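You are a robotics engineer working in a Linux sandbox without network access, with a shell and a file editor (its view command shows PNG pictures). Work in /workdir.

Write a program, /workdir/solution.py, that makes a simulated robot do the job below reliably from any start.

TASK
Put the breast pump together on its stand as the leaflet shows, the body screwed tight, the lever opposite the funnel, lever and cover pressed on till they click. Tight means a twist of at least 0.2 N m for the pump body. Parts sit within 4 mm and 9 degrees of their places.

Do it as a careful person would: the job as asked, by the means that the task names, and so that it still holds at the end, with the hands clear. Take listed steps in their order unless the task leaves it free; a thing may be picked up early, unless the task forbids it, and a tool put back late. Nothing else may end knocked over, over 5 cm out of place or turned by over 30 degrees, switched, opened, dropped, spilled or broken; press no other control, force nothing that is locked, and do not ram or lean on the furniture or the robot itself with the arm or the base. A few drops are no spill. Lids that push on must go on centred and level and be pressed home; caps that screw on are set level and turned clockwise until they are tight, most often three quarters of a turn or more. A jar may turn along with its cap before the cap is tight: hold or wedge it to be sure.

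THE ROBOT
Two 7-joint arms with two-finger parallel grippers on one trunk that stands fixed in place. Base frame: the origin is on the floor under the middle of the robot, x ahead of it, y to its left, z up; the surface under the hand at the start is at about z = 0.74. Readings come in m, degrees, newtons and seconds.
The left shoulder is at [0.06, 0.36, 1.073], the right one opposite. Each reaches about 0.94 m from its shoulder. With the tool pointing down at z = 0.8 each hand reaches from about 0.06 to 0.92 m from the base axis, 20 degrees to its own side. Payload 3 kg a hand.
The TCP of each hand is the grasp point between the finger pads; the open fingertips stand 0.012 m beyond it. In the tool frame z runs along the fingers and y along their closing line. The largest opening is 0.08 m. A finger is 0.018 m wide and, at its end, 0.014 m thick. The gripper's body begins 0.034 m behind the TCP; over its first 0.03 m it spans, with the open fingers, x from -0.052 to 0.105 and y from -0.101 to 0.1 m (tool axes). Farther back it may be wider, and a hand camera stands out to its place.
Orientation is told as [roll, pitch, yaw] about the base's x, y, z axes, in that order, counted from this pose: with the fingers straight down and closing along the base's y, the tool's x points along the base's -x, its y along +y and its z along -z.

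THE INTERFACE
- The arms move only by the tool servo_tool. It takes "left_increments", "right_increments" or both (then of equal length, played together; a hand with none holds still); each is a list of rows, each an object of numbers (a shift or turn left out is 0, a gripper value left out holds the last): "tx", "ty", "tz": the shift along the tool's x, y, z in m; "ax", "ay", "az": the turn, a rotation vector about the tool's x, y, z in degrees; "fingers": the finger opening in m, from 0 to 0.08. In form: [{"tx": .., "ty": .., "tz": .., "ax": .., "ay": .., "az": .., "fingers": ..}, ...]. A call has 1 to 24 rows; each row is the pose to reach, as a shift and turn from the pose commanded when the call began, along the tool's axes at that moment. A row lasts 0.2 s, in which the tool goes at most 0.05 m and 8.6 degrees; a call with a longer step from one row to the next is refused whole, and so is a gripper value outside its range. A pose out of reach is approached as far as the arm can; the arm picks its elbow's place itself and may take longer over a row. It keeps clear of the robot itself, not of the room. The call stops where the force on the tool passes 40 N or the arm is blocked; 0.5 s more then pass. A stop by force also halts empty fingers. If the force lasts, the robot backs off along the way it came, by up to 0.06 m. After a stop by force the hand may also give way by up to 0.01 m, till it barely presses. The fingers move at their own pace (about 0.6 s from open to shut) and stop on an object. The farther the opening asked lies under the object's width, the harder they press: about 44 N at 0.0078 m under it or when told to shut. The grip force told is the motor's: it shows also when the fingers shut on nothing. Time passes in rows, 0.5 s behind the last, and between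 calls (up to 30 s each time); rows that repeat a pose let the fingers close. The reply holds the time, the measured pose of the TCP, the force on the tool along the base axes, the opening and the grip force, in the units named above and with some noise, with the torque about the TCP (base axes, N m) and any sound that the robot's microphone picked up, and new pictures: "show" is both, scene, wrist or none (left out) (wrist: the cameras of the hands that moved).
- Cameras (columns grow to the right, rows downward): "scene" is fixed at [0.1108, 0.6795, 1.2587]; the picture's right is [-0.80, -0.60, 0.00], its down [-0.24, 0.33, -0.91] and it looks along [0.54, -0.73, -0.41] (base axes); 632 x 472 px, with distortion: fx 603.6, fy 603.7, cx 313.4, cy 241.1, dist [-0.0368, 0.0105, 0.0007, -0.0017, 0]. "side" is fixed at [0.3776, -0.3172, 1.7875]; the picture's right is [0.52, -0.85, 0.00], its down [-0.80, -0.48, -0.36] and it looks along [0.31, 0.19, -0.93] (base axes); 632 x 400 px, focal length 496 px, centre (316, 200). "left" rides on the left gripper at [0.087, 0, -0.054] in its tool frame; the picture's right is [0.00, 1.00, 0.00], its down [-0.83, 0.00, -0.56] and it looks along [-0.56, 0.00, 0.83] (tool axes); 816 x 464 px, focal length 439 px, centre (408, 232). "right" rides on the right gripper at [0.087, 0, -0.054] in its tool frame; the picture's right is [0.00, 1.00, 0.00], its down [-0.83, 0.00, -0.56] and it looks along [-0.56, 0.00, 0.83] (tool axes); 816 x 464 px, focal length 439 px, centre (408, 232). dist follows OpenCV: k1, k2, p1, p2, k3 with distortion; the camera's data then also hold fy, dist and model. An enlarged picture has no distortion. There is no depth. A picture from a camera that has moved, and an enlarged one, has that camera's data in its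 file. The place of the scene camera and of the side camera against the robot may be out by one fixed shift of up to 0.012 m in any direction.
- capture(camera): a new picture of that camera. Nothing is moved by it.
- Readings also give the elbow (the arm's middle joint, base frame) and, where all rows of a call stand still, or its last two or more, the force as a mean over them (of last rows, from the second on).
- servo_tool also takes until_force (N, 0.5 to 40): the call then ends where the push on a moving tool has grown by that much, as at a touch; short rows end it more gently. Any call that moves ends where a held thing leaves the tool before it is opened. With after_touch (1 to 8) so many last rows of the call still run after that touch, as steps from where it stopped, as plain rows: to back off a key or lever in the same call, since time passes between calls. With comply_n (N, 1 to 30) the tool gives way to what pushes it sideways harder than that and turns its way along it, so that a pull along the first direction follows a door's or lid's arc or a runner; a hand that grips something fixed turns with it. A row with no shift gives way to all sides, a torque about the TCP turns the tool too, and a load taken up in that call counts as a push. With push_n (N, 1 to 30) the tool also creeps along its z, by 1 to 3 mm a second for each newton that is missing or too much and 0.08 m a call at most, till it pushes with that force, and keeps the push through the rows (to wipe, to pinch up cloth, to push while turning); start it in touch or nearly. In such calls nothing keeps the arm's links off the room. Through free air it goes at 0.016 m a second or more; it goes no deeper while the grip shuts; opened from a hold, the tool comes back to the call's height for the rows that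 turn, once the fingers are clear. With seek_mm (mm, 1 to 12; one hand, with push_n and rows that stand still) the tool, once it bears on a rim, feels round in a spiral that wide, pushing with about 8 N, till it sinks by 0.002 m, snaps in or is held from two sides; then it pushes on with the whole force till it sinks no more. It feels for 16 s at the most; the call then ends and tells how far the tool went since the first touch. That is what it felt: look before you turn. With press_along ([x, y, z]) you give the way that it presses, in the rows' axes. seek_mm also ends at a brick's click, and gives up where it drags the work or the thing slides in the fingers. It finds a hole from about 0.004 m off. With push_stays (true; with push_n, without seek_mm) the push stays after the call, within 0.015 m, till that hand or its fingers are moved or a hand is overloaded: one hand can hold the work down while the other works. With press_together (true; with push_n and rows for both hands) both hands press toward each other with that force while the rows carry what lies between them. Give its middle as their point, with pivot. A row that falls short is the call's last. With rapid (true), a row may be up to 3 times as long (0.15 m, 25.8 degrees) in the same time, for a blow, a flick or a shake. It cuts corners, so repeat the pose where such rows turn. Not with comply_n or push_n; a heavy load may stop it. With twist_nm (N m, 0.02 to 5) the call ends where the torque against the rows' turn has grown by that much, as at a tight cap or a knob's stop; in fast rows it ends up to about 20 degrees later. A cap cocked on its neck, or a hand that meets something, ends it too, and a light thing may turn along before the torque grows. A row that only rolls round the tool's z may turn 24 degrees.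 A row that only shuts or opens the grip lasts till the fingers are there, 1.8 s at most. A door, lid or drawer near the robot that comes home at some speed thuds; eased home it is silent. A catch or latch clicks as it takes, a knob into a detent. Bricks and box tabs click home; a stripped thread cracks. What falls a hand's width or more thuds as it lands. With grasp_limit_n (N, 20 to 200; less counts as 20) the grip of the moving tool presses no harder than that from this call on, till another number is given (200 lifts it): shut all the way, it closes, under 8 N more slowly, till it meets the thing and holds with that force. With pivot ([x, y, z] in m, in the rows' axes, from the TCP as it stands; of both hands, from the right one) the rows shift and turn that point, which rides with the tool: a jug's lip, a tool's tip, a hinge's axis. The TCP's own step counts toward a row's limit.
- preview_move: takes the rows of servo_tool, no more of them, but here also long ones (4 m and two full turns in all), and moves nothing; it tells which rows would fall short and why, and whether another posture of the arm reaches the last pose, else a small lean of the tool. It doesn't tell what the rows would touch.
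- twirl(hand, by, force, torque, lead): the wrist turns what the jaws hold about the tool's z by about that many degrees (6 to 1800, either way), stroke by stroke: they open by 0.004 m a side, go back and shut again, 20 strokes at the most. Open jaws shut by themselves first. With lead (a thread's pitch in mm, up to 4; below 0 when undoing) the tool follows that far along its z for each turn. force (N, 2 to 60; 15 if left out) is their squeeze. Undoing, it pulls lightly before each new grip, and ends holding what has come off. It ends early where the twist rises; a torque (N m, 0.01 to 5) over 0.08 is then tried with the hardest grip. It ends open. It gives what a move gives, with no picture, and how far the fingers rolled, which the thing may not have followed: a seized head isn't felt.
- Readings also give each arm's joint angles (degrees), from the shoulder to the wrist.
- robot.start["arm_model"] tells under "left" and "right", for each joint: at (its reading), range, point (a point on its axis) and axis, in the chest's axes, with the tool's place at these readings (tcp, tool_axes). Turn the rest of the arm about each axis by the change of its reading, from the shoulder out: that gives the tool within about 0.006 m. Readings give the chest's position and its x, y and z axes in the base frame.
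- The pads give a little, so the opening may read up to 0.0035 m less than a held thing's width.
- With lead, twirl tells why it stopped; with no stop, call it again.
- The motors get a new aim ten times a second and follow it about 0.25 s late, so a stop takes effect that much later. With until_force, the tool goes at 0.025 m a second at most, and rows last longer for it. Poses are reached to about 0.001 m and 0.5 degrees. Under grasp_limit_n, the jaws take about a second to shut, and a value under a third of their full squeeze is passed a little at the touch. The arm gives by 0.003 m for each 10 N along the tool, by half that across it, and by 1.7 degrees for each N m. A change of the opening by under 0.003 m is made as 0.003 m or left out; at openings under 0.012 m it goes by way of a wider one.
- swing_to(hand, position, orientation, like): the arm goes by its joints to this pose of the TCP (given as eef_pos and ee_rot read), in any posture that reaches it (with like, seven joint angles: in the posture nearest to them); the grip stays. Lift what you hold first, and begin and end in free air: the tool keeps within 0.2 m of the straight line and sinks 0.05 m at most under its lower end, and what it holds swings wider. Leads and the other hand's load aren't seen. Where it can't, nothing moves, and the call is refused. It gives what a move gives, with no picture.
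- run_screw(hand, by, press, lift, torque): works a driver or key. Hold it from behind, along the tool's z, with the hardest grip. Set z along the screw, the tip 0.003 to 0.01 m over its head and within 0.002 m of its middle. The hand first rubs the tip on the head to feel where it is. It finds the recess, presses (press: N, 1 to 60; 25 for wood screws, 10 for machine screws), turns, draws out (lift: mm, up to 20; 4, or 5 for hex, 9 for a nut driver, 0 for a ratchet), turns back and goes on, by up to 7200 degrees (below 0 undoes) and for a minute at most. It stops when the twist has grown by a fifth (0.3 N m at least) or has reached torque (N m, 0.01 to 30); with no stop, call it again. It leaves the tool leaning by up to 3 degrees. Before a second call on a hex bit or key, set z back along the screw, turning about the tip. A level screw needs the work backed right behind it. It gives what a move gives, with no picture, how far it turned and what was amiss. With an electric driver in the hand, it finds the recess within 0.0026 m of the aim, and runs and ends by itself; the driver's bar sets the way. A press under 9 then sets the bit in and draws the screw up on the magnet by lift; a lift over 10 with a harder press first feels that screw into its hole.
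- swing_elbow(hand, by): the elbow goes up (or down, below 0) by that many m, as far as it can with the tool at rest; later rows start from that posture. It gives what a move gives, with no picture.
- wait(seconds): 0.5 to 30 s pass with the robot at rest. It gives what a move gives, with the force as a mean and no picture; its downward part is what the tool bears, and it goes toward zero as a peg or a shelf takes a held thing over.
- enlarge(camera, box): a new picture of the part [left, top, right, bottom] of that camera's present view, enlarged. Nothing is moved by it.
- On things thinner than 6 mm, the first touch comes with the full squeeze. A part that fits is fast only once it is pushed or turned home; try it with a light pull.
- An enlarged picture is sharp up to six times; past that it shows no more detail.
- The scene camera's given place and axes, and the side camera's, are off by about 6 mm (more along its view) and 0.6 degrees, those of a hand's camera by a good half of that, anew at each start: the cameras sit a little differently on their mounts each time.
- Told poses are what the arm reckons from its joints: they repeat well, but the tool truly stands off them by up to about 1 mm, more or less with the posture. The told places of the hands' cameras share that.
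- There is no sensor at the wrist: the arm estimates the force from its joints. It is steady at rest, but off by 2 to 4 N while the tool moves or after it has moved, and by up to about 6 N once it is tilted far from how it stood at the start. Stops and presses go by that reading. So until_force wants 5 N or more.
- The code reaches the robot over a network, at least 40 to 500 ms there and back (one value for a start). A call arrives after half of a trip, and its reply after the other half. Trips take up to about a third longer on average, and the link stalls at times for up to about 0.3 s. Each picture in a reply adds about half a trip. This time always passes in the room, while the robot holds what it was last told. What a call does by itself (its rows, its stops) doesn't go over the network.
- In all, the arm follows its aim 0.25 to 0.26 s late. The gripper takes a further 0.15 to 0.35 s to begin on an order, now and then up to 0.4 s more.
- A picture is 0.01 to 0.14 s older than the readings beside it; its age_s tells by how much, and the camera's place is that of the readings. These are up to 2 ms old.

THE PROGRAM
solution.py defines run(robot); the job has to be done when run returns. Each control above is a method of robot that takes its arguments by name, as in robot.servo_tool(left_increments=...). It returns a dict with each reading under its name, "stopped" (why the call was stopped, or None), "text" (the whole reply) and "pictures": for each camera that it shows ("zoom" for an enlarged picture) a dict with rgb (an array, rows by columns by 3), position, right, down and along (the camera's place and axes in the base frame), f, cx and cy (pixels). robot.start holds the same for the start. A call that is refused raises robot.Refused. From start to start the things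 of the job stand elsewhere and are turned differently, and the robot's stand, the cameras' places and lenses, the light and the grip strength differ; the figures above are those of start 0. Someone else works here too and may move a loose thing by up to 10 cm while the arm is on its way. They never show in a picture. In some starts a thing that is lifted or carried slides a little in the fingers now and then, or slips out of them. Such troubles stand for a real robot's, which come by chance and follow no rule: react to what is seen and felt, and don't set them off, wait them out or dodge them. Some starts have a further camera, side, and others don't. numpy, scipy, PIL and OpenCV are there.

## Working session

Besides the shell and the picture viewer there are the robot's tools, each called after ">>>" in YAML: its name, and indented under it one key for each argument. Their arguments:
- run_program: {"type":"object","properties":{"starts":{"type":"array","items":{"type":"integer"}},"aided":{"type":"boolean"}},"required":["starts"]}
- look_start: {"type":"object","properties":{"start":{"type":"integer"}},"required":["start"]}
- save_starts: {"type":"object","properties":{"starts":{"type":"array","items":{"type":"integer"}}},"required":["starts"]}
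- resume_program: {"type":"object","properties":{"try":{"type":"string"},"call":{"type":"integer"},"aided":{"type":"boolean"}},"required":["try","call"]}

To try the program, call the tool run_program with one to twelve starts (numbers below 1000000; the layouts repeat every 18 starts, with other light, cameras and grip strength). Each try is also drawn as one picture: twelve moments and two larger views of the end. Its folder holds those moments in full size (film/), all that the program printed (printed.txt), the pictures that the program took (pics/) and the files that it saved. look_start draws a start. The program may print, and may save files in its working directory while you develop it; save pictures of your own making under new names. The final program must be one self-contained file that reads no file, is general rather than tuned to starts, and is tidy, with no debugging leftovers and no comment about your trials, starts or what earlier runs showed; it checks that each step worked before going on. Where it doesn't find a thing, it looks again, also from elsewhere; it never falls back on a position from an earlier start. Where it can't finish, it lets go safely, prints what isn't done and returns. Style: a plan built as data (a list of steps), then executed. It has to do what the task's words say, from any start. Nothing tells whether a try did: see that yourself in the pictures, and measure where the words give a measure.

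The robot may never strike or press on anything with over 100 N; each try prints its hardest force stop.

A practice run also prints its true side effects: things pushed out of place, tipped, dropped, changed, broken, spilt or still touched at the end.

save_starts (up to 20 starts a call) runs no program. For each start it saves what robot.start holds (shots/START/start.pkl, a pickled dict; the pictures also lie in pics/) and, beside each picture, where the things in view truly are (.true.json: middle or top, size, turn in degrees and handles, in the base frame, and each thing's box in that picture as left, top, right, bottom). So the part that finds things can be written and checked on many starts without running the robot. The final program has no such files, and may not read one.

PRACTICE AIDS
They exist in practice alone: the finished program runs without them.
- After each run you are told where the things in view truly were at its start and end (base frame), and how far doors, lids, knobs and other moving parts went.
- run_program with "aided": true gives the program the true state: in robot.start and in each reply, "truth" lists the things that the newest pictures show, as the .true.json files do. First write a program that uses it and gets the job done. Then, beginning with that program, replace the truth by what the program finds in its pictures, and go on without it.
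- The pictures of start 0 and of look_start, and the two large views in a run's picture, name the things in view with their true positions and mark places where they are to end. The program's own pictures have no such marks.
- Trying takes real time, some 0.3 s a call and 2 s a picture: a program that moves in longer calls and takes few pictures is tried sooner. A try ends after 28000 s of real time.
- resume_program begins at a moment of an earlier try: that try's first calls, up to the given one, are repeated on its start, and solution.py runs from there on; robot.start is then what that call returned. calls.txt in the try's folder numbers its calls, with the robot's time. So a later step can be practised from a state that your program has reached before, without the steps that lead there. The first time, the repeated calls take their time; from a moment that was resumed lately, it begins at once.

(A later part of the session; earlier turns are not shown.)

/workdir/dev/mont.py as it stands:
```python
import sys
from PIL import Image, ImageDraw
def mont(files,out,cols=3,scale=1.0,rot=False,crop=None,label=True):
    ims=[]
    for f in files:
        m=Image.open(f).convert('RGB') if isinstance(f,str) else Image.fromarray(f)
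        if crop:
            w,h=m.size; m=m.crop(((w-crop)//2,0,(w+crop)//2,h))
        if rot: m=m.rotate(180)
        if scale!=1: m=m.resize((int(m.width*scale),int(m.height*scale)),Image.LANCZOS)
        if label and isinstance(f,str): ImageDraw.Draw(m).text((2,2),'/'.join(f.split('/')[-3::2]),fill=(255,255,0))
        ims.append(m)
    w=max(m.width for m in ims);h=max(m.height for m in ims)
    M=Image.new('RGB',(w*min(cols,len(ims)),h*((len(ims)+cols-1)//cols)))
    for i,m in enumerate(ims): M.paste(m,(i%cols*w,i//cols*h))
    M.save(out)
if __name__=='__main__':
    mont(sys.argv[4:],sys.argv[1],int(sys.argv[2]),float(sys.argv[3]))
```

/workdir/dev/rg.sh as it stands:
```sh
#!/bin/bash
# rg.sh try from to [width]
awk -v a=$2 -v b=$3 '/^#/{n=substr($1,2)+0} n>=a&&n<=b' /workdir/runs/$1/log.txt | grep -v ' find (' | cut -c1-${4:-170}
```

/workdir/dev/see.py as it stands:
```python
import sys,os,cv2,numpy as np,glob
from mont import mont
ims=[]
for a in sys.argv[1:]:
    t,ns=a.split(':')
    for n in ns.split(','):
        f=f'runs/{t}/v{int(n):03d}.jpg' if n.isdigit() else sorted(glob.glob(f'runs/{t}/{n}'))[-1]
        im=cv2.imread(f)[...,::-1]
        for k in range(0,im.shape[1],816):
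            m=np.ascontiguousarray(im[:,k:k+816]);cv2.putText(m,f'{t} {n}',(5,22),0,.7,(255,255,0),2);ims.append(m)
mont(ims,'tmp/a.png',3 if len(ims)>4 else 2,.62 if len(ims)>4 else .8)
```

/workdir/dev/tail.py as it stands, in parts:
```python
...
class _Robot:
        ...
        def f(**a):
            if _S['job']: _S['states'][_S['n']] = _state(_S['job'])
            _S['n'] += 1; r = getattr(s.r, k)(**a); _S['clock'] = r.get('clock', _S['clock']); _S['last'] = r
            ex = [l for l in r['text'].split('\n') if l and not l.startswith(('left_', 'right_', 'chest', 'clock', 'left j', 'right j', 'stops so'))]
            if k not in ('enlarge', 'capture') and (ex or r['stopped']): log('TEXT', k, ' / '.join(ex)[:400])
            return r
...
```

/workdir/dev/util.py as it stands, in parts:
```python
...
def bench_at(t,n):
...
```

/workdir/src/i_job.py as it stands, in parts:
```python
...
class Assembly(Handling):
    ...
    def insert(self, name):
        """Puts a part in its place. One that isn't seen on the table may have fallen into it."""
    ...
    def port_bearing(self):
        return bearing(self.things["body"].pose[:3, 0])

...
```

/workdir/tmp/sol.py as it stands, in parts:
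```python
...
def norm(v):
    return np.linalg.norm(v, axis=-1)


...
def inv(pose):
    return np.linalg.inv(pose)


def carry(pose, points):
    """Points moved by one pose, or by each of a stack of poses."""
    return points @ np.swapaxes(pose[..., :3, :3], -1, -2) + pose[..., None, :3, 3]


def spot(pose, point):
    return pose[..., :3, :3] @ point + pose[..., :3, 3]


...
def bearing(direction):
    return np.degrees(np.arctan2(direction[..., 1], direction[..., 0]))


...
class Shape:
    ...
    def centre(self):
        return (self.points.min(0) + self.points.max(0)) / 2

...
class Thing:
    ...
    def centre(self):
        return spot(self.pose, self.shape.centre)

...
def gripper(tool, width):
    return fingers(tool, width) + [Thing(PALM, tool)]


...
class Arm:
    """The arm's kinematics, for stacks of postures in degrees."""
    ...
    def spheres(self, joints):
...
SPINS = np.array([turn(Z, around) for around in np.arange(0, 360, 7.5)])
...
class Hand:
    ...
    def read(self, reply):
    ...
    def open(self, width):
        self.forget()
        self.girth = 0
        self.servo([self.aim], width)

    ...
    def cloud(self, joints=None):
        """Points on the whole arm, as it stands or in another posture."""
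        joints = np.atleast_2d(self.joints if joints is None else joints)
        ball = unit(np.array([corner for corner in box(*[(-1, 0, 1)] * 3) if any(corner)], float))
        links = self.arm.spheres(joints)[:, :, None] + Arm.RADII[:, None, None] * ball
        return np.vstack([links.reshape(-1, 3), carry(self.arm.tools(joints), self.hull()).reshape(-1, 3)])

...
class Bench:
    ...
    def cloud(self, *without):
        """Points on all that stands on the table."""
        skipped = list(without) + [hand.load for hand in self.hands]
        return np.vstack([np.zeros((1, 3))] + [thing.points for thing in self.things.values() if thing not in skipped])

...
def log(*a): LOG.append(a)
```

>>> run_program:
  starts: [25,26,34,36,37,38,39,40,41,42,43,44]

```text
start 25: the program ran to its end; ended at 1021 s after 578 calls; force stops 0; side effects: none; picture: runs/029_start25/film.png
truly, at the start (base frame, m): pump stand middle [0.59, 0.153, 0.763], turned 79.0 degrees; collecting bottle middle [0.454, 0.072, 0.787], turned 113.0 degrees; pump valve middle [0.376, 0.002, 0.752], turned 85.0 degrees; pump diaphragm middle [0.81, 0.036, 0.752], turned 97.0 degrees; pump stem middle [0.549, 0.026, 0.763], turned 58.0 degrees; pump funnel middle [0.58, 0.532, 0.769], turned 71.0 degrees; funnel cushion middle [0.762, 0.283, 0.762], turned -63.0 degrees; pump body middle [0.776, 0.191, 0.76], turned -99.0 degrees; pump lever middle [0.804, -0.165, 0.761], turned 109.0 degrees; funnel cover middle [0.704, 0.426, 0.752], turned 28.0 degrees; lever post middle [0.69, -0.17, 0.787], turned -90.0 degrees; funnel block middle [0.61, 0.375, 0.751], turned -90.0 degrees
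truly, at the end (base frame, m): pump stand middle [0.501, -0.131, 0.763], turned 71.0 degrees; collecting bottle middle [0.501, -0.131, 0.799], turned -175.0 degrees; pump valve middle [0.502, -0.13, 0.846], turned -177.0 degrees; pump diaphragm middle [0.502, -0.131, 0.909], turned 41.0 degrees; pump stem middle [0.502, -0.131, 0.924], turned 33.0 degrees; pump funnel middle [0.44, -0.142, 0.909], turned 101.0 degrees; funnel cushion middle [0.434, -0.143, 0.912], turned 147.0 degrees; pump body middle [0.484, -0.134, 0.873], turned 11.0 degrees; pump lever middle [0.522, -0.127, 0.878], turned 10.0 degrees; funnel cover middle [0.412, -0.148, 0.931], turned -81.0 degrees; funnel block middle [0.61, 0.375, 0.751], turned -90.0 degrees
Setback: the funnel has slipped out of the fingers
The pump is put together.

start 26: the program ran to its end; ended at 800 s after 491 calls; force stops 0; side effects: none; picture: runs/029_start26/film.png
truly, at the start (base frame, m): pump stand middle [0.485, 0.046, 0.763], turned -122.0 degrees; collecting bottle middle [0.752, 0.029, 0.787], turned 60.0 degrees; pump valve middle [0.599, -0.154, 0.752], turned 116.0 degrees; pump diaphragm middle [0.659, -0.064, 0.752], turned 172.0 degrees; pump stem middle [0.798, -0.094, 0.763], turned 21.0 degrees; pump funnel middle [0.465, 0.242, 0.769], turned -68.0 degrees; funnel cushion middle [0.768, 0.406, 0.762], turned -160.0 degrees; pump body middle [0.741, 0.282, 0.76], turned 96.0 degrees; pump lever middle [0.754, -0.304, 0.761], turned 155.0 degrees; funnel cover middle [0.644, 0.135, 0.752], turned 179.0 degrees; lever post middle [0.69, -0.22, 0.787], turned -90.0 degrees; funnel block middle [0.61, 0.325, 0.751], turned -90.0 degrees
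truly, at the end (base frame, m): pump stand middle [0.483, 0.044, 0.763], turned -122.0 degrees; collecting bottle middle [0.483, 0.044, 0.799], turned -2.0 degrees; pump valve middle [0.482, 0.044, 0.846], turned 46.0 degrees; pump diaphragm middle [0.483, 0.045, 0.909], turned -151.0 degrees; pump stem middle [0.483, 0.044, 0.924], turned 70.0 degrees; pump funnel middle [0.532, 0.084, 0.909], turned -51.0 degrees; funnel cushion middle [0.536, 0.087, 0.912], turned -166.0 degrees; pump body middle [0.497, 0.055, 0.873], turned -141.0 degrees; pump lever middle [0.467, 0.031, 0.878], turned -141.0 degrees; funnel cover middle [0.554, 0.101, 0.931], turned -92.0 degrees; funnel block middle [0.61, 0.325, 0.751], turned -90.0 degrees
The pump is put together.

start 34: the program ran to its end; ended at 864 s after 604 calls; force stops 0; side effects: none; picture: runs/029_start34/film.png
truly, at the start (base frame, m): pump stand middle [0.761, -0.072, 0.763], turned 145.0 degrees; collecting bottle middle [0.614, -0.285, 0.787], turned 13.0 degrees; pump valve middle [0.623, 0.033, 0.752], turned -104.0 degrees; pump diaphragm middle [0.487, -0.072, 0.752], turned -18.0 degrees; pump stem middle [0.604, -0.128, 0.763], turned -83.0 degrees; pump funnel middle [0.528, 0.09, 0.769], turned 100.0 degrees; funnel cushion middle [0.562, 0.191, 0.762], turned 152.0 degrees; pump body middle [0.861, 0.343, 0.76], turned 162.0 degrees; pump lever middle [0.742, -0.374, 0.761], turned -7.0 degrees; funnel cover middle [0.799, 0.095, 0.752], turned -49.0 degrees; funnel block middle [0.66, 0.275, 0.751], turned -90.0 degrees; lever post middle [0.74, -0.27, 0.787], turned -90.0 degrees; leaflet middle [1.001, 0.053, 0.873], turned -91.0 degrees
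truly, at the end (base frame, m): pump stand middle [0.4, 0.03, 0.763], turned 152.0 degrees; collecting bottle middle [0.4, 0.03, 0.799], turned 21.0 degrees; pump valve middle [0.4, 0.03, 0.846], turned -149.0 degrees; pump diaphragm middle [0.4, 0.03, 0.909], turned -26.0 degrees; pump stem middle [0.4, 0.031, 0.924], turned -40.0 degrees; pump funnel middle [0.436, 0.081, 0.909], turned 166.0 degrees; funnel cushion middle [0.44, 0.085, 0.912], turned -167.0 degrees; pump body middle [0.41, 0.045, 0.873], turned -126.0 degrees; pump lever middle [0.387, 0.013, 0.878], turned -126.0 degrees; funnel cover middle [0.452, 0.103, 0.931], turned -38.0 degrees
Setback: the body has slipped out of the fingers
The pump is put together.

start 36: the program ran to its end; ended at 820 s after 588 calls; force stops 0; side effects: none; picture: runs/029_start36/film.png
truly, at the start (base frame, m): pump stand middle [0.569, -0.15, 0.763], turned 167.0 degrees; collecting bottle middle [0.724, 0.051, 0.787], turned 54.0 degrees; pump valve middle [0.85, -0.23, 0.752], turned 178.0 degrees; pump diaphragm middle [0.608, -0.032, 0.752], turned 180.0 degrees; pump stem middle [0.672, -0.267, 0.763], turned -176.0 degrees; pump funnel middle [0.78, 0.315, 0.769], turned -69.0 degrees; funnel cushion middle [0.727, 0.204, 0.762], turned 60.0 degrees; pump body middle [0.748, -0.177, 0.76], turned -119.0 degrees; pump lever middle [0.849, -0.37, 0.761], turned -96.0 degrees; funnel cover middle [0.508, 0.129, 0.752], turned -120.0 degrees; funnel block middle [0.61, 0.175, 0.751], turned -90.0 degrees; lever post middle [0.69, -0.37, 0.787], turned -90.0 degrees; leaflet middle [0.962, 0.033, 0.873], turned -90.0 degrees
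truly, at the end (base frame, m): pump stand middle [0.441, -0.044, 0.763], turned 137.0 degrees; collecting bottle middle [0.441, -0.044, 0.799], turned -152.0 degrees; pump valve middle [0.44, -0.044, 0.846], turned 90.0 degrees; pump diaphragm middle [0.441, -0.044, 0.909], turned -131.0 degrees; pump stem middle [0.441, -0.044, 0.924], turned -141.0 degrees; pump funnel middle [0.467, 0.012, 0.909], turned -36.0 degrees; funnel cushion middle [0.469, 0.018, 0.913], turned 129.0 degrees; pump body middle [0.449, -0.027, 0.873], turned -115.0 degrees; pump lever middle [0.432, -0.062, 0.878], turned -115.0 degrees; funnel cover middle [0.479, 0.037, 0.932], turned -33.0 degrees
Setback: the diaphragm has slipped out of the fingers
The pump is put together.

start 37: the program ran to its end; ended at 868 s after 510 calls; force stops 0; side effects: none; picture: runs/029_start37/film.png
truly, at the start (base frame, m): pump stand middle [0.657, 0.158, 0.763], turned -88.0 degrees; collecting bottle middle [0.507, 0.123, 0.787], turned -21.0 degrees; pump valve middle [0.807, 0.15, 0.752], turned 40.0 degrees; pump diaphragm middle [0.655, 0.035, 0.752], turned -60.0 degrees; pump stem middle [0.555, 0.003, 0.763], turned 177.0 degrees; pump funnel middle [0.529, 0.221, 0.769], turned -48.0 degrees; funnel cushion middle [0.419, 0.23, 0.762], turned 173.0 degrees; pump body middle [0.782, -0.024, 0.76], turned -94.0 degrees; pump lever middle [0.711, -0.214, 0.764], turned 139.0 degrees; funnel cover middle [0.75, 0.462, 0.752], turned 76.0 degrees; lever post middle [0.646, -0.173, 0.787], turned -52.0 degrees; funnel block middle [0.61, 0.375, 0.751], turned -90.0 degrees; leaflet middle [0.956, 0.12, 0.873], turned -88.0 degrees
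truly, at the end (base frame, m): pump stand middle [0.399, -0.051, 0.763], turned -148.0 degrees; collecting bottle middle [0.4, -0.051, 0.799], turned 71.0 degrees; pump valve middle [0.399, -0.051, 0.846], turned 71.0 degrees; pump diaphragm middle [0.399, -0.052, 0.909], turned -47.0 degrees; pump stem middle [0.399, -0.052, 0.924], turned -173.0 degrees; pump funnel middle [0.461, -0.041, 0.909], turned -64.0 degrees; funnel cushion middle [0.467, -0.041, 0.913], turned 82.0 degrees; pump body middle [0.418, -0.048, 0.873], turned -171.0 degrees; pump lever middle [0.379, -0.054, 0.878], turned -171.0 degrees; funnel cover middle [0.489, -0.037, 0.932], turned 34.0 degrees; funnel block middle [0.61, 0.375, 0.751], turned -90.0 degrees
The pump is put together.

start 38: the program ran to its end; ended at 658 s after 491 calls; force stops 0; side effects: none; picture: runs/029_start38/film.png
truly, at the start (base frame, m): pump stand middle [0.492, 0.101, 0.763], turned 111.0 degrees; collecting bottle middle [0.644, 0.15, 0.787], turned 149.0 degrees; pump valve middle [0.728, 0.253, 0.752], turned -12.0 degrees; pump diaphragm middle [0.499, -0.082, 0.752], turned 104.0 degrees; pump stem middle [0.584, -0.123, 0.763], turned -49.0 degrees; pump funnel middle [0.42, 0.238, 0.769], turned 3.0 degrees; funnel cushion middle [0.709, 0.364, 0.762], turned 21.0 degrees; pump body middle [0.504, 0.385, 0.76], turned -93.0 degrees; pump lever middle [0.729, -0.025, 0.761], turned 77.0 degrees; funnel cover middle [0.774, 0.116, 0.752], turned 98.0 degrees; funnel block middle [0.61, 0.325, 0.751], turned -90.0 degrees; lever post middle [0.69, -0.22, 0.787], turned -90.0 degrees
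truly, at the end (base frame, m): pump stand middle [0.491, 0.101, 0.763], turned 111.0 degrees; collecting bottle middle [0.492, 0.1, 0.799], turned 61.0 degrees; pump valve middle [0.491, 0.1, 0.846], turned -142.0 degrees; pump diaphragm middle [0.492, 0.101, 0.909], turned 87.0 degrees; pump stem middle [0.492, 0.101, 0.924], turned -48.0 degrees; pump funnel middle [0.54, 0.139, 0.909], turned 16.0 degrees; funnel cushion middle [0.545, 0.143, 0.913], turned 15.0 degrees; pump body middle [0.506, 0.112, 0.873], turned -141.0 degrees; pump lever middle [0.476, 0.087, 0.878], turned -141.0 degrees; funnel cover middle [0.561, 0.157, 0.932], turned 90.0 degrees; funnel block middle [0.61, 0.325, 0.751], turned -90.0 degrees
The pump is put together.

start 39: the program ran to its end; ended at 1253 s after 755 calls; force stops 0; side effects: none; picture: runs/029_start39/film.png
truly, at the start (base frame, m): pump stand middle [0.714, 0.13, 0.763], turned 4.0 degrees; collecting bottle middle [0.75, -0.027, 0.787], turned 36.0 degrees; pump valve middle [0.548, 0.036, 0.752], turned 42.0 degrees; pump diaphragm middle [0.845, 0.08, 0.752], turned -118.0 degrees; pump stem middle [0.832, -0.061, 0.763], turned 165.0 degrees; pump funnel middle [0.581, 0.276, 0.769], turned 79.0 degrees; funnel cushion middle [0.555, 0.159, 0.762], turned -86.0 degrees; pump body middle [0.784, 0.286, 0.76], turned 146.0 degrees; pump lever middle [0.759, -0.154, 0.761], turned 80.0 degrees; funnel cover middle [0.815, 0.458, 0.752], turned -52.0 degrees; lever post middle [0.747, -0.243, 0.787], turned -85.0 degrees; funnel block middle [0.66, 0.325, 0.751], turned -90.0 degrees
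truly, at the end (base frame, m): pump stand middle [0.571, -0.13, 0.763], turned -26.0 degrees; collecting bottle middle [0.572, -0.129, 0.799], turned 164.0 degrees; pump valve middle [0.572, -0.129, 0.846], turned 143.0 degrees; pump diaphragm middle [0.572, -0.129, 0.909], turned -177.0 degrees; pump stem middle [0.572, -0.128, 0.924], turned -134.0 degrees; pump funnel middle [0.51, -0.12, 0.909], turned -25.0 degrees; funnel cushion middle [0.504, -0.119, 0.913], turned 117.0 degrees; pump body middle [0.554, -0.126, 0.873], turned -8.0 degrees; pump lever middle [0.592, -0.132, 0.878], turned -8.0 degrees; funnel cover middle [0.483, -0.116, 0.932], turned 172.0 degrees
Setback: the bottle isn't where it was
Setback: the bottle has slipped out of the fingers
Setback: the lever has slipped out of the fingers
Setback: the lever has slipped out of the fingers
The pump is put together.

start 40: the program ran to its end; ended at 1998 s after 1190 calls; force stops 1, the hardest at 40 N; side effects: none; picture: runs/029_start40/film.png
truly, at the start (base frame, m): pump stand middle [0.7, 0.1, 0.763], turned -90.0 degrees; collecting bottle middle [0.804, -0.067, 0.787], turned -112.0 degrees; pump valve middle [0.598, 0.014, 0.752], turned -170.0 degrees; pump diaphragm middle [0.693, -0.046, 0.752], turned -139.0 degrees; pump stem middle [0.521, -0.101, 0.763], turned -27.0 degrees; pump funnel middle [0.512, 0.175, 0.769], turned 134.0 degrees; funnel cushion middle [0.825, 0.099, 0.762], turned 129.0 degrees; pump body middle [0.812, 0.292, 0.76], turned -10.0 degrees; pump lever middle [0.49, -0.001, 0.761], turned -116.0 degrees; funnel cover middle [0.811, 0.413, 0.752], turned 79.0 degrees; lever post middle [0.74, -0.22, 0.787], turned -90.0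 degrees; funnel block middle [0.66, 0.325, 0.751], turned -90.0 degrees
truly, at the end (base frame, m): pump stand middle [0.622, 0.123, 0.763], turned -112.0 degrees; collecting bottle middle [0.623, 0.123, 0.799], turned 74.0 degrees; pump valve middle [0.622, 0.123, 0.846], turned -28.0 degrees; pump diaphragm middle [0.622, 0.122, 0.909], turned -139.0 degrees; pump stem middle [0.622, 0.123, 0.924], turned -5.0 degrees; pump funnel middle [0.566, 0.097, 0.909], turned 67.0 degrees; funnel cushion middle [0.561, 0.094, 0.913], turned 14.0 degrees; pump body middle [0.606, 0.115, 0.873], turned 24.0 degrees; pump lever middle [0.642, 0.131, 0.878], turned 24.0 degrees; funnel cover middle [0.51, -0.08, 0.752], turned 15.0 degrees
Setback: the cover caught on its way in
Setback: the cover can't be lined up
Setback: the pump isn't where it was
Setback: the pump isn't where it was
Setback: the pump isn't where it was
Setback: the pump isn't where it was
Setback: the pump isn't where it was
Setback: the pump isn't where it was
Setback: the pump isn't where it was
Setback: the pump isn't where it was
Not done: insert lever, insert funnel, insert cushion, insert cover, straighten cover

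start 41: the program ran to its end; ended at 825 s after 556 calls; force stops 0; side effects: none; picture: runs/029_start41/film.png
truly, at the start (base frame, m): pump stand middle [0.651, 0.118, 0.763], turned -178.0 degrees; collecting bottle middle [0.637, -0.084, 0.787], turned 168.0 degrees; pump valve middle [0.547, -0.072, 0.752], turned 38.0 degrees; pump diaphragm middle [0.768, 0.046, 0.752], turned 73.0 degrees; pump stem middle [0.516, -0.207, 0.763], turned 116.0 degrees; pump funnel middle [0.488, 0.334, 0.769], turned 124.0 degrees; funnel cushion middle [0.768, 0.123, 0.762], turned -79.0 degrees; pump body middle [0.522, 0.122, 0.76], turned 119.0 degrees; pump lever middle [0.809, -0.235, 0.761], turned -42.0 degrees; funnel cover middle [0.667, 0.482, 0.752], turned 62.0 degrees; funnel block middle [0.61, 0.325, 0.751], turned -90.0 degrees; lever post middle [0.69, -0.22, 0.787], turned -90.0 degrees; leaflet middle [0.94, 0.108, 0.873], turned -84.0 degrees
truly, at the end (base frame, m): pump stand middle [0.391, -0.02, 0.763], turned 144.0 degrees; collecting bottle middle [0.39, -0.021, 0.799], turned -70.0 degrees; pump valve middle [0.391, -0.02, 0.846], turned 121.0 degrees; pump diaphragm middle [0.391, -0.02, 0.909], turned 105.0 degrees; pump stem middle [0.391, -0.02, 0.924], turned 112.0 degrees; pump funnel middle [0.429, 0.028, 0.909], turned 138.0 degrees; funnel cushion middle [0.433, 0.033, 0.913], turned -80.0 degrees; pump body middle [0.401, -0.006, 0.873], turned -128.0 degrees; pump lever middle [0.377, -0.037, 0.878], turned -129.0 degrees; funnel cover middle [0.446, 0.05, 0.931], turned 50.0 degrees; funnel block middle [0.61, 0.325, 0.751], turned -90.0 degrees
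Setback: the left hand didn't get hold of a part
The pump is put together.

start 42: the program ran to its end; ended at 722 s after 517 calls; force stops 0; side effects: none; picture: runs/029_start42/film.png
truly, at the start (base frame, m): pump stand middle [0.729, 0.176, 0.763], turned 59.0 degrees; collecting bottle middle [0.546, 0.054, 0.787], turned -53.0 degrees; pump valve middle [0.552, 0.175, 0.752], turned 171.0 degrees; pump diaphragm middle [0.666, 0.055, 0.752], turned 10.0 degrees; pump stem middle [0.771, 0.004, 0.763], turned -156.0 degrees; pump funnel middle [0.653, 0.539, 0.769], turned 141.0 degrees; funnel cushion middle [0.547, 0.243, 0.762], turned -174.0 degrees; pump body middle [0.709, 0.32, 0.78], turned -76.0 degrees; pump lever middle [0.723, -0.178, 0.76], turned 54.0 degrees; funnel cover middle [0.711, 0.433, 0.752], turned -4.0 degrees; lever post middle [0.67, -0.232, 0.787], turned -63.0 degrees; funnel block middle [0.61, 0.375, 0.751], turned -90.0 degrees
truly, at the end (base frame, m): pump stand middle [0.5, -0.121, 0.763], turned 6.0 degrees; collecting bottle middle [0.5, -0.122, 0.799], turned -80.0 degrees; pump valve middle [0.5, -0.122, 0.846], turned 137.0 degrees; pump diaphragm middle [0.5, -0.121, 0.909], turned -16.0 degrees; pump stem middle [0.5, -0.121, 0.924], turned 146.0 degrees; pump funnel middle [0.523, -0.064, 0.909], turned 139.0 degrees; funnel cushion middle [0.526, -0.059, 0.913], turned -139.0 degrees; pump body middle [0.507, -0.105, 0.873], turned -112.0 degrees; pump lever middle [0.492, -0.141, 0.878], turned -112.0 degrees; funnel cover middle [0.534, -0.038, 0.931], turned -6.0 degrees; funnel block middle [0.61, 0.375, 0.751], turned -90.0 degrees
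The pump is put together.

start 43: the program ran to its end; ended at 821 s after 504 calls; force stops 0; side effects: none; picture: runs/029_start43/film.png
truly, at the start (base frame, m): pump stand middle [0.59, 0.153, 0.763], turned 79.0 degrees; collecting bottle middle [0.454, 0.072, 0.787], turned 113.0 degrees; pump valve middle [0.376, 0.002, 0.752], turned 85.0 degrees; pump diaphragm middle [0.81, 0.036, 0.752], turned 97.0 degrees; pump stem middle [0.549, 0.026, 0.763], turned 58.0 degrees; pump funnel middle [0.58, 0.532, 0.769], turned 71.0 degrees; funnel cushion middle [0.762, 0.284, 0.762], turned -63.0 degrees; pump body middle [0.775, 0.191, 0.76], turned -99.0 degrees; pump lever middle [0.805, -0.165, 0.761], turned 109.0 degrees; funnel cover middle [0.704, 0.427, 0.752], turned 28.0 degrees; lever post middle [0.69, -0.17, 0.787], turned -90.0 degrees; funnel block middle [0.61, 0.375, 0.751], turned -90.0 degrees
truly, at the end (base frame, m): pump stand middle [0.5, -0.13, 0.763], turned 71.0 degrees; collecting bottle middle [0.5, -0.131, 0.799], turned 165.0 degrees; pump valve middle [0.5, -0.13, 0.846], turned 157.0 degrees; pump diaphragm middle [0.499, -0.131, 0.909], turned 41.0 degrees; pump stem middle [0.499, -0.131, 0.924], turned 53.0 degrees; pump funnel middle [0.439, -0.142, 0.909], turned -66.0 degrees; funnel cushion middle [0.433, -0.142, 0.913], turned -170.0 degrees; pump body middle [0.482, -0.134, 0.873], turned 10.0 degrees; pump lever middle [0.52, -0.127, 0.878], turned 9.0 degrees; funnel cover middle [0.412, -0.146, 0.932], turned -82.0 degrees; funnel block middle [0.61, 0.375, 0.751], turned -90.0 degrees
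The pump is put together.

start 44: the program ran to its end; ended at 718 s after 478 calls; force stops 0; side effects: none; picture: runs/029_start44/film.png
truly, at the start (base frame, m): pump stand middle [0.485, 0.046, 0.763], turned -122.0 degrees; collecting bottle middle [0.752, 0.029, 0.787], turned 60.0 degrees; pump valve middle [0.599, -0.154, 0.752], turned 116.0 degrees; pump diaphragm middle [0.659, -0.064, 0.752], turned 172.0 degrees; pump stem middle [0.798, -0.094, 0.763], turned 21.0 degrees; pump funnel middle [0.465, 0.242, 0.769], turned -68.0 degrees; funnel cushion middle [0.768, 0.406, 0.762], turned -160.0 degrees; pump body middle [0.741, 0.282, 0.76], turned 96.0 degrees; pump lever middle [0.754, -0.304, 0.761], turned 155.0 degrees; funnel cover middle [0.644, 0.135, 0.752], turned 179.0 degrees; funnel block middle [0.61, 0.325, 0.751], turned -90.0 degrees; lever post middle [0.69, -0.22, 0.787], turned -90.0 degrees; leaflet middle [0.951, 0.092, 0.873], turned -91.0 degrees
truly, at the end (base frame, m): pump stand middle [0.485, 0.046, 0.763], turned -123.0 degrees; collecting bottle middle [0.485, 0.046, 0.799], turned -9.0 degrees; pump valve middle [0.485, 0.046, 0.846], turned 35.0 degrees; pump diaphragm middle [0.485, 0.045, 0.909], turned -151.0 degrees; pump stem middle [0.485, 0.045, 0.924], turned 60.0 degrees; pump funnel middle [0.533, 0.086, 0.909], turned -53.0 degrees; funnel cushion middle [0.537, 0.09, 0.913], turned -176.0 degrees; pump body middle [0.499, 0.058, 0.873], turned -140.0 degrees; pump lever middle [0.469, 0.033, 0.878], turned -140.0 degrees; funnel cover middle [0.554, 0.104, 0.931], turned -89.0 degrees; funnel block middle [0.61, 0.325, 0.751], turned -90.0 degrees
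The pump is put together.
```

```bash
cd /workdir && ls runs | tail -14; n=$(grep -m1 "STEP insert cover" runs/029_start40/log.txt | cut -d' ' -f1 | tr -d '#'); dev/rg.sh 029_start40 $((n-45)) $((n+190)) 230
```

```text
028_start34
028_start35
029_start25
029_start26
029_start34
029_start36
029_start37
029_start38
029_start39
029_start40
029_start41
029_start42
029_start43
029_start44
#442 638s grip 52.3 53 [-0.05 -0.31 -0.47] 27.6
#444 640s in hand 0.658 [0.1 -0.1 -0.87] [-0.04 0.03 0.01] v444.jpg
#444 640s measure 0.66 0.691 pump [0.23 0.2 -0.59] [0 -0.08 0.02] 0.401 hold [0.07 0.01 0.9] v444.jpg
#444 640s line up [-0.2 0 -10.2] [0.06 -0.07 0]
#446 642s in hand 0.652 [-0.06 -0.3 -0] [-0.13 0.15 0.01] v446.jpg
#446 642s measure 0.652 0.697 pump [0.07 0.2 -0.77] [0.07 -0.05 -0.04] 0.409 hold [-0.19 -0.23 0.05] v446.jpg
#446 642s line up [-0.71 0.15 -0.43] [0.27 -0.2 -0]
#448 649s push 2.84 0 give 1.77 [-2.1 -0.3 2.1] 47.6
#449 650s push 4.97 0.159 give 2.66 [-2.2 -1.3 4.5] 47.8
#449 650s pushed 0 [1.2 2 0.3]
#451 651s in hand 0.711 [1.6 -0.9 -0.5] [-1.6 -2 -0] v451.jpg
#451 651s measure 0.711 0.658 pump [-1.16 -0.09 -1.06] [-0.92 -0.4 0.03] 1.17 hold [-1.5 0.7 0.9] v451.jpg
#451 651s seen [0.41 1.11 1.38]
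#457 662s watch right 1.02 [0.64 -0.09 1.02] [0.1 -40.8 120]
#461 665s review cushion 0.582 0.488 [3 1.5 3.2] 0.255 v461.jpg
#463 670s brace right -244 2.78
#468 679s grip 50.8 53 [0.45 0.26 -0.16] 28.1
#469 682s push 1.51 0 give -0.315 [-0.32 -1.5 1.08] 37.7
#470 683s push 0.381 1.74 give 0.0879 [-1.07 -0.58 -0.7] 37.7
#471 685s push -0.0802 4.08 give 0.262 [0.38 -0.07 0.18] 37.7
#472 687s push 3.69 5.78 give 1.23 [-1.5 -1 3.4] 35
#473 688s push 3.9 6.03 give 2.4 [-2.1 -0.4 3.6] 35
#474 690s push 5.78 6.45 give 3.33 [-2.2 -0.4 6.1] 35
#475 691s push 7.82 6.57 give 3.95 [-3.2 -0.6 8.1] 35
#480 697s watch right 0.873 [0.64 -0.09 1.01] [0.1 -40.8 120]
#484 700s review cushion 0.597 0.573 [0.3 0.2 2.3] 0.0298 v484.jpg
#484 700s STEP insert cover 0
#484 700s fetch cover left 1.12 0.018 [-0 0 22.5] [0 -0 -1] (0.795 inf)
#489 709s inspect 0.846 [811 412.6 751.7] v489.jpg
#492 714s grip 16.6 18 [-0.14 -0.1 -0.41] 41.7
#495 717s in hand 0.885 [-0.2 -0.31 0.07] [-0.15 -0.02 -0] v495.jpg
#498 723s brace right -248 2.25
#503 731s grip 52.1 53 [0.16 0.57 0] 27.6
#505 733s in hand 0.84 [3.7 -1.6 -4.9] [-3 -5.6 0.1] v505.jpg
#505 733s measure 0.84 0.374 pump [8.3 0.2 -1.2] [-5.4 0.6 7.3] 2.34 hold [-4 0.5 4.9] v505.jpg
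#505 733s line up [-2.4 10.1 -15.2] [-2.3 6.6 0]
#507 740s in hand 0.826 [0.34 -0.52 -0.27] [-0.06 0.13 -0] v507.jpg
#507 740s measure 0.826 0.497 pump [2.7 1.9 -0.1] [-0.21 0.02 -0.04] 2.24 hold [-0.58 -0.29 0.21] v507.jpg
#507 740s line up [-4 4.3 0.3] [-0.07 -0.08 0]
#509 743s in hand 0.802 [0.33 0.34 0.09] [-0 0.02 0] v509.jpg
#509 743s measure 0.802 0.497 pump [0.77 0.53 -0.51] [0.21 0.59 -0.26] 2.89 hold [-0.11 0.46 -0.1] v509.jpg
#509 743s line up [0.1 -0.82 -0.62] [0.15 0.49 0]
#511 747s TEXT servo_tool left hand out of reach, approached as far as the arm can: row 2 (row 2: the arm would meet the other arm; short by 0.004 m and 0.0 degrees)
#511 747s push 0.682 0 give 0 [0.3 -0.3 1.1] 16.4
#512 748s TEXT servo_tool left hand out of reach, approached as far as the arm can: row 2 (row 2: the arm would meet the other arm; short by 0.003 m and 0.0 degrees)
#512 748s pushed 0 [10.8 0.5 0]
#514 749s in hand 0.812 [-0.46 -0.32 -0.07] [-0.02 -0.01 -0] v514.jpg
#514 749s measure 0.812 0.501 pump [0.6 0.3 -0.52] [-0.4 0.4 1.6] 2.91 hold [0.23 -0.51 0.1] v514.jpg
#514 749s seen [11.6 1.1 0.5]
#515 752s SETBACK the cover caught on its way in
#522 760s STEP insert cover 1
#524 762s brace right -238 2.7
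#529 770s grip 47.8 53 [0.32 -0.69 0.02] 26.1
#531 771s in hand 0.748 [2.3 -1.4 -1.6] [-2.1 -3.8 0] v531.jpg
#531 771s measure 0.748 0.637 pump [-3.4 16.7 1.3] [9.3 -5.7 -6.8] 4.33 hold [-2.8 -0 1.3] v531.jpg
#531 771s line up [-25.1 -11.5 -13.6] [9.9 -3.6 0]
#531 771s SETBACK the cover can't be lined up
#538 781s aside 0.413 [0.51 -0.08 0.74]
#544 792s push -0.03 0 give 0.197 [0.24 0.05 -0.03] 16.2
#545 794s push 2.66 1.1 give 0.757 [0.5 0.2 2.7] 16.2
#546 795s push 3.62 1.1 give 1.53 [0.6 0.4 3.6] 16.2
#586 842s survey leaflet(993 88 873 0) block(660 325 751 0) post(741 -220 787 0) stand(622 122 764 0) bottle(642 137 801 4) valve(639 137 848 5) body(619 130 873 4) diaphragm(634 138 911 4) stem(632 137 926 4) cover(510 -81 752 0)
#586 842s STEP insert lever 2
#588 875s watch right 0.377 [0.65 -0.06 1.1] [0.1 -20.8 90]
#592 880s lost 0.148 v592.jpg
#592 880s SETBACK the pump isn't where it was
#634 939s survey leaflet(992 88 873 0) block(660 325 751 0) post(740 -220 787 0) stand(622 122 764 0) bottle(639 136 798 4) valve(637 138 845 4) body(617 138 871 4) diaphragm(634 141 908 4) stem(633 141 924 4) cover(510 -81 752 0)
#670 1003s survey leaflet(992 88 873 0) block(660 325 751 0) post(740 -220 787 0) stand(622 122 764 0) bottle(639 136 798 4) valve(637 138 845 4) body(617 138 871 4) diaphragm(634 141 908 4) stem(633 141 924 4) cover(510 -81 752 0
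#670 1003s STEP insert lever 3
#672 1035s watch right 0.3 [0.65 -0.06 1.1] [0.1 -20.8 90]
```

```bash
cd /workdir && grep "face \|screw " runs/029_start40/log.txt | head; rm -f tmp/a.png; python3 dev/see.py 029_start40:484,505,509,531,592; python3 - <<'E'
import sys; sys.path.insert(0,'dev')
from util import *
for n in (484,497,498,503,504,505,511,529,531):
    j=bench_at('029_start40',n); L,R=j.hands
    a,b=(h.arm.spheres(h.joints[None])[0] for h in j.hands); G=norm(a[:,None]-b)-Arm.RADII-Arm.RADII[:,None]
    ca,cb=L.cloud(),R.cloud(); d,i=cKDTree(cb).query(ca); k=d.argmin()
    print(n,L.joints.round(),R.joints.round(),'gap %.0f'%(G.min()*1e3),np.unravel_index(G.argmin(),G.shape),'cloud %.0f'%(d.min()*1e3),spot(inv(L.tool),ca[k])*1e3,spot(inv(R.tool),cb[i[k]])*1e3, bearing(R.tool[:3,2]).round(), round(j.port_bearing()))
E
```

```text
#183 246s STEP screw body 0
#183 246s screw 3.22 right 90 633
#253 379s STEP face body 0
#253 379s face 3.82 left 200 59.6
484 [ 40.   4.   8. 132. -62.  54. -80.] [   9.   26.    6.   94.   38.   76. -120.] gap 175 (np.int64(12), np.int64(6)) cloud 104 [ 11.13  92.86 -33.8 ] [-8.44 50.65 10.24] 120.0 -153
497 [ 42.   6.   7. 132. -69.  56. -41.] [   9.   26.    6.   94.   38.   76. -120.] gap 194 (np.int64(10), np.int64(6)) cloud 90 [ 10.62  92.75 -33.24] [-8.46 50.78 11.14] 120.0 -153
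498 [ 42.   6.   7. 132. -69.  56. -41.] [   9.   26.    6.   94.   38.   76. -120.] gap 194 (np.int64(12), np.int64(6)) cloud 90 [ 11.31  92.85 -33.77] [-8.91 50.89 11.26] 120.0 -153
503 [ 42.   6.   7. 132. -69.  56. -41.] [  17.   56.   16.   82.   63.   60. -129.] gap 70 (np.int64(11), np.int64(6)) cloud 11 [ 11.35  93.21 -33.95] [-123.73  145.33 -192.12] 112.0 -153
504 [ 41.   9.   5. 132. -72.  53. -39.] [  17.   56.   16.   82.   63.   59. -129.] gap 62 (np.int64(11), np.int64(6)) cloud 7 [ 12.28 102.4  -63.84] [-124.62  144.89 -192.13] 112.0 -153
505 [ 41.   9.   5. 132. -72.  53. -39.] [  17.   56.   16.   82.   63.   59. -129.] gap 62 (np.int64(11), np.int64(6)) cloud 7 [ 12.28 102.4  -63.84] [-124.62  144.89 -192.13] 112.0 -145
511 [ 41.  15.   5. 126. -71.  61. -41.] [  17.   56.   16.   82.   63.   59. -129.] gap 35 (np.int64(11), np.int64(6)) cloud 7 [-26.71  95.31 -76.66] [ -86.26  140.11 -184.98] 112.0 -145
529 [ 44.  12.   7. 124. -65.  67. -35.] [  18.   64.   15.   68.   53.   70. -125.] gap 39 (np.int64(11), np.int64(5)) cloud 5 [  -5.41   95.55 -102.19] [-162.98  204.1  -203.12] 122.0 -143
531 [ 42.  14.   6. 124. -68.  64. -34.] [  18.   64.   15.   68.   53.   70. -125.] gap 39 (np.int64(12), np.int64(5)) cloud 10 [ -6.18 102.68 -64.45] [-121.06  145.73 -176.79] 122.0 -156
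```

View /workdir/tmp/a.png

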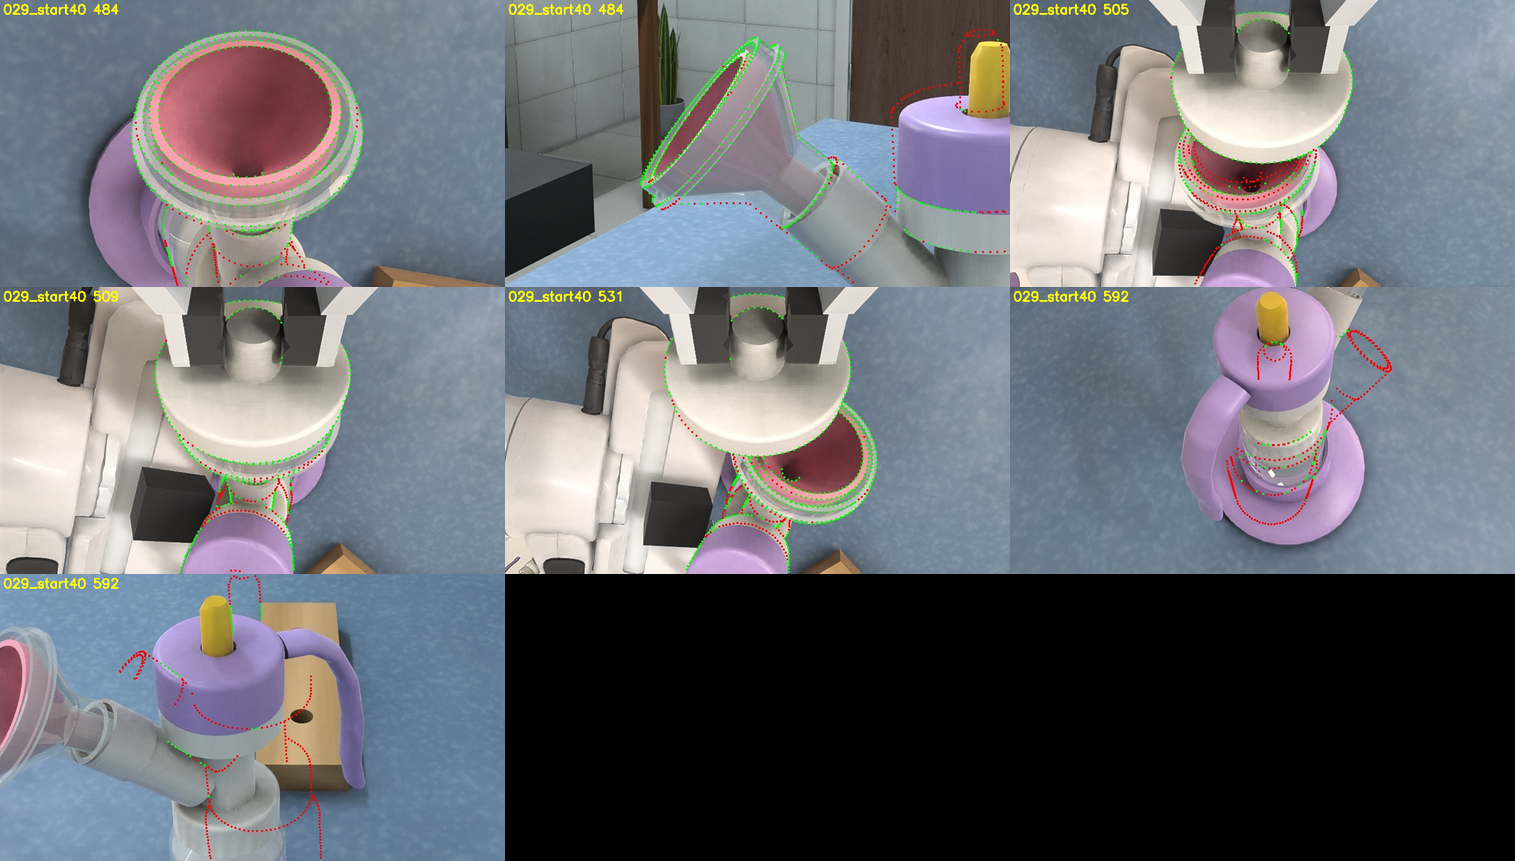

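```bash
cd /workdir && cat > dev/t28.py <<'E'
from util import *
import re
for d in sorted(glob.glob('runs/'+sys.argv[1]+'_*')):
    t=d[5:]; txt=open(d+'/log.txt').read()
    if 'STEP insert funnel' not in txt: continue
    out=[]
    for n in re.findall(r'#(\d+) \S+ pushed',txt[txt.index('STEP insert funnel'):])[:3]:
        j=bench_at(t,int(n)); F=j.fitter; H=F.other
        hull=lambda h: np.vstack([x.points for x in gripper(h.tool,h.width)])
        S=H.arm.spheres(H.joints[None])[0]
        g=(cKDTree(F.cloud()).query(S)[0]-Arm.RADII)
        ring=np.vstack([carry(F.tool@s,F.hull()) for s in SPINS[::6]])
        g2=(cKDTree(ring).query(S)[0]-Arm.RADII)
        out.append('%3.0f(%d) ring %3.0f hh %3.0f'%(g.min()*1e3,g.argmin(),g2.min()*1e3,cKDTree(hull(F)).query(hull(H))[0].min()*1e3))
    print(t,re.search(r' face (\d.*)',txt).group(1),j.things['bottle'].centre[:2].round(2),' | '.join(out))
E
python3 dev/t28.py '02[89]'; grep -h "review\|measure" runs/029_*/log.txt | grep -v "find" | awk '$3=="review"{print $4,$6} ' | sort | awk '{a[$1]=a[$1]" "$2} END{for(k in a) print k,a[k]}'
```

```text
028_start22 10.3 right 190 -89.7 [0.61 0.12]  48(10) ring   2 hh  41 |  -2(10) ring  -5 hh  60 | -13(10) ring -12 hh  59
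028_start24 3.41 left 215 -105 [ 0.51 -0.11]  10(7) ring   4 hh  55 |  19(10) ring  18 hh  59
028_start26 2.82 left 55 -90.5 [ 0.51 -0.11] 
028_start27 2.72 left 55 -160 [ 0.45 -0.02]  64(10) ring  23 hh  43 |  73(10) ring  35 hh  42 |  71(10) ring  34 hh  54
028_start28 3.34 left 215 -112 [0.59 0.07]  -1(7) ring  -1 hh  56 |   7(7) ring   4 hh  56 |   3(7) ring   1 hh  67
028_start30 2.03 left 25 142 [ 0.38 -0.13]  46(10) ring   4 hh  42 |  60(10) ring  20 hh  46 |  59(10) ring  19 hh  57
028_start32 5.03 left 440 -78 [ 0.58 -0.13]  38(8) ring  23 hh  57 |  55(8) ring  33 hh  55 |  61(8) ring  41 hh  66
028_start33 3.54 left 200 -89.7 [ 0.65 -0.04]   5(7) ring   2 hh  62 |   9(7) ring   7 hh  60
028_start35 2.66 left 200 107 [ 0.65 -0.04] 
029_start25 3.2 left 185 103 [ 0.5  -0.13]   6(8) ring  -2 hh  57 |   8(8) ring   5 hh  50 |   7(8) ring  -1 hh  63
029_start26 2.69 left 40 -96.8 [0.48 0.04]  72(10) ring  36 hh  52 |  81(10) ring  46 hh  53 |  90(11) ring  78 hh  60
029_start34 1.93 left 55 -152 [0.4  0.03]  69(10) ring  33 hh  44 |  71(10) ring  35 hh  49 |  79(10) ring  44 hh  61
029_start36 2.23 left 70 175 [ 0.44 -0.05]  63(10) ring  23 hh  49 |  75(10) ring  36 hh  47 |  76(10) ring  38 hh  59
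029_start37 2.81 left 10 142 [ 0.4  -0.05]  55(10) ring  13 hh  47 |  51(10) ring   3 hh  47 |  65(10) ring  29 hh  61
029_start38 2.76 left 40 -137 [0.49 0.1 ]  76(10) ring  43 hh  50 |  82(10) ring  51 hh  52 |  73(10) ring  58 hh  65
029_start39 3.58 left 170 85.1 [ 0.57 -0.13]  28(7) ring   6 hh  62 |   6(8) ring  -0 hh  54 |  10(8) ring   3 hh  65
029_start40 3.82 left 200 59.6 [0.62 0.12]  -2(7) ring -14 hh  52 |  -2(7) ring -13 hh  51 | -20(7) ring -23 hh  60
029_start41 2.77 left 55 -120 [ 0.39 -0.02]  65(10) ring  25 hh  49 |  73(10) ring  34 hh  47 |  79(10) ring  42 hh  60
029_start42 3.6 left 70 -97.6 [ 0.5  -0.12]  61(10) ring  20 hh  44 |  55(10) ring  20 hh  39 |  62(10) ring  28 hh  53
029_start43 3.15 left 185 63.1 [ 0.5  -0.13]   4(8) ring  -3 hh  56 |  -6(8) ring -13 hh  55 |   6(8) ring  -2 hh  61
029_start44 2.78 left 40 89 [0.48 0.05]  81(10) ring  42 hh  48 |  88(10) ring  50 hh  48 |  91(11) ring  79 hh  59
funnel  0.61 0.635 0.64 0.651 0.658 0.659 0.668 0.671 0.675 0.681 0.685 0.689 0.695
body  0.503 0.554 0.559 0.563 0.584 0.589 0.593 0.595 0.596 0.601 0.617 0.631 0.641 0.643 0.663 0.664 0.667 0.683 0.687 0.702 0.708 0.736 0.739 0.795
lever  0.587 0.633 0.64 0.649 0.654 0.658 0.665 0.667 0.673 0.687 0.692 0.724
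valve  0.668 0.685 0.688 0.695 0.715 0.718 0.727 0.728 0.737 0.74 0.74 0.747
diaphragm  0.605 0.629 0.637 0.638 0.639 0.661 0.666 0.668 0.678 0.694 0.701 0.714
cover  0.587 0.606 0.622 0.656 0.662 0.664 0.674 0.678 0.695 0.713 0.726
bottle  0.705 0.709 0.709 0.722 0.725 0.727 0.73 0.738 0.745 0.745 0.762 0.768
stem  0.729 0.736 0.742 0.748 0.758 0.761 0.765 0.766 0.767 0.769 0.775 0.803
cushion  0.488 0.568 0.573 0.58 0.582 0.619 0.62 0.634 0.634 0.642 0.67 0.677 0.708 0.74
```

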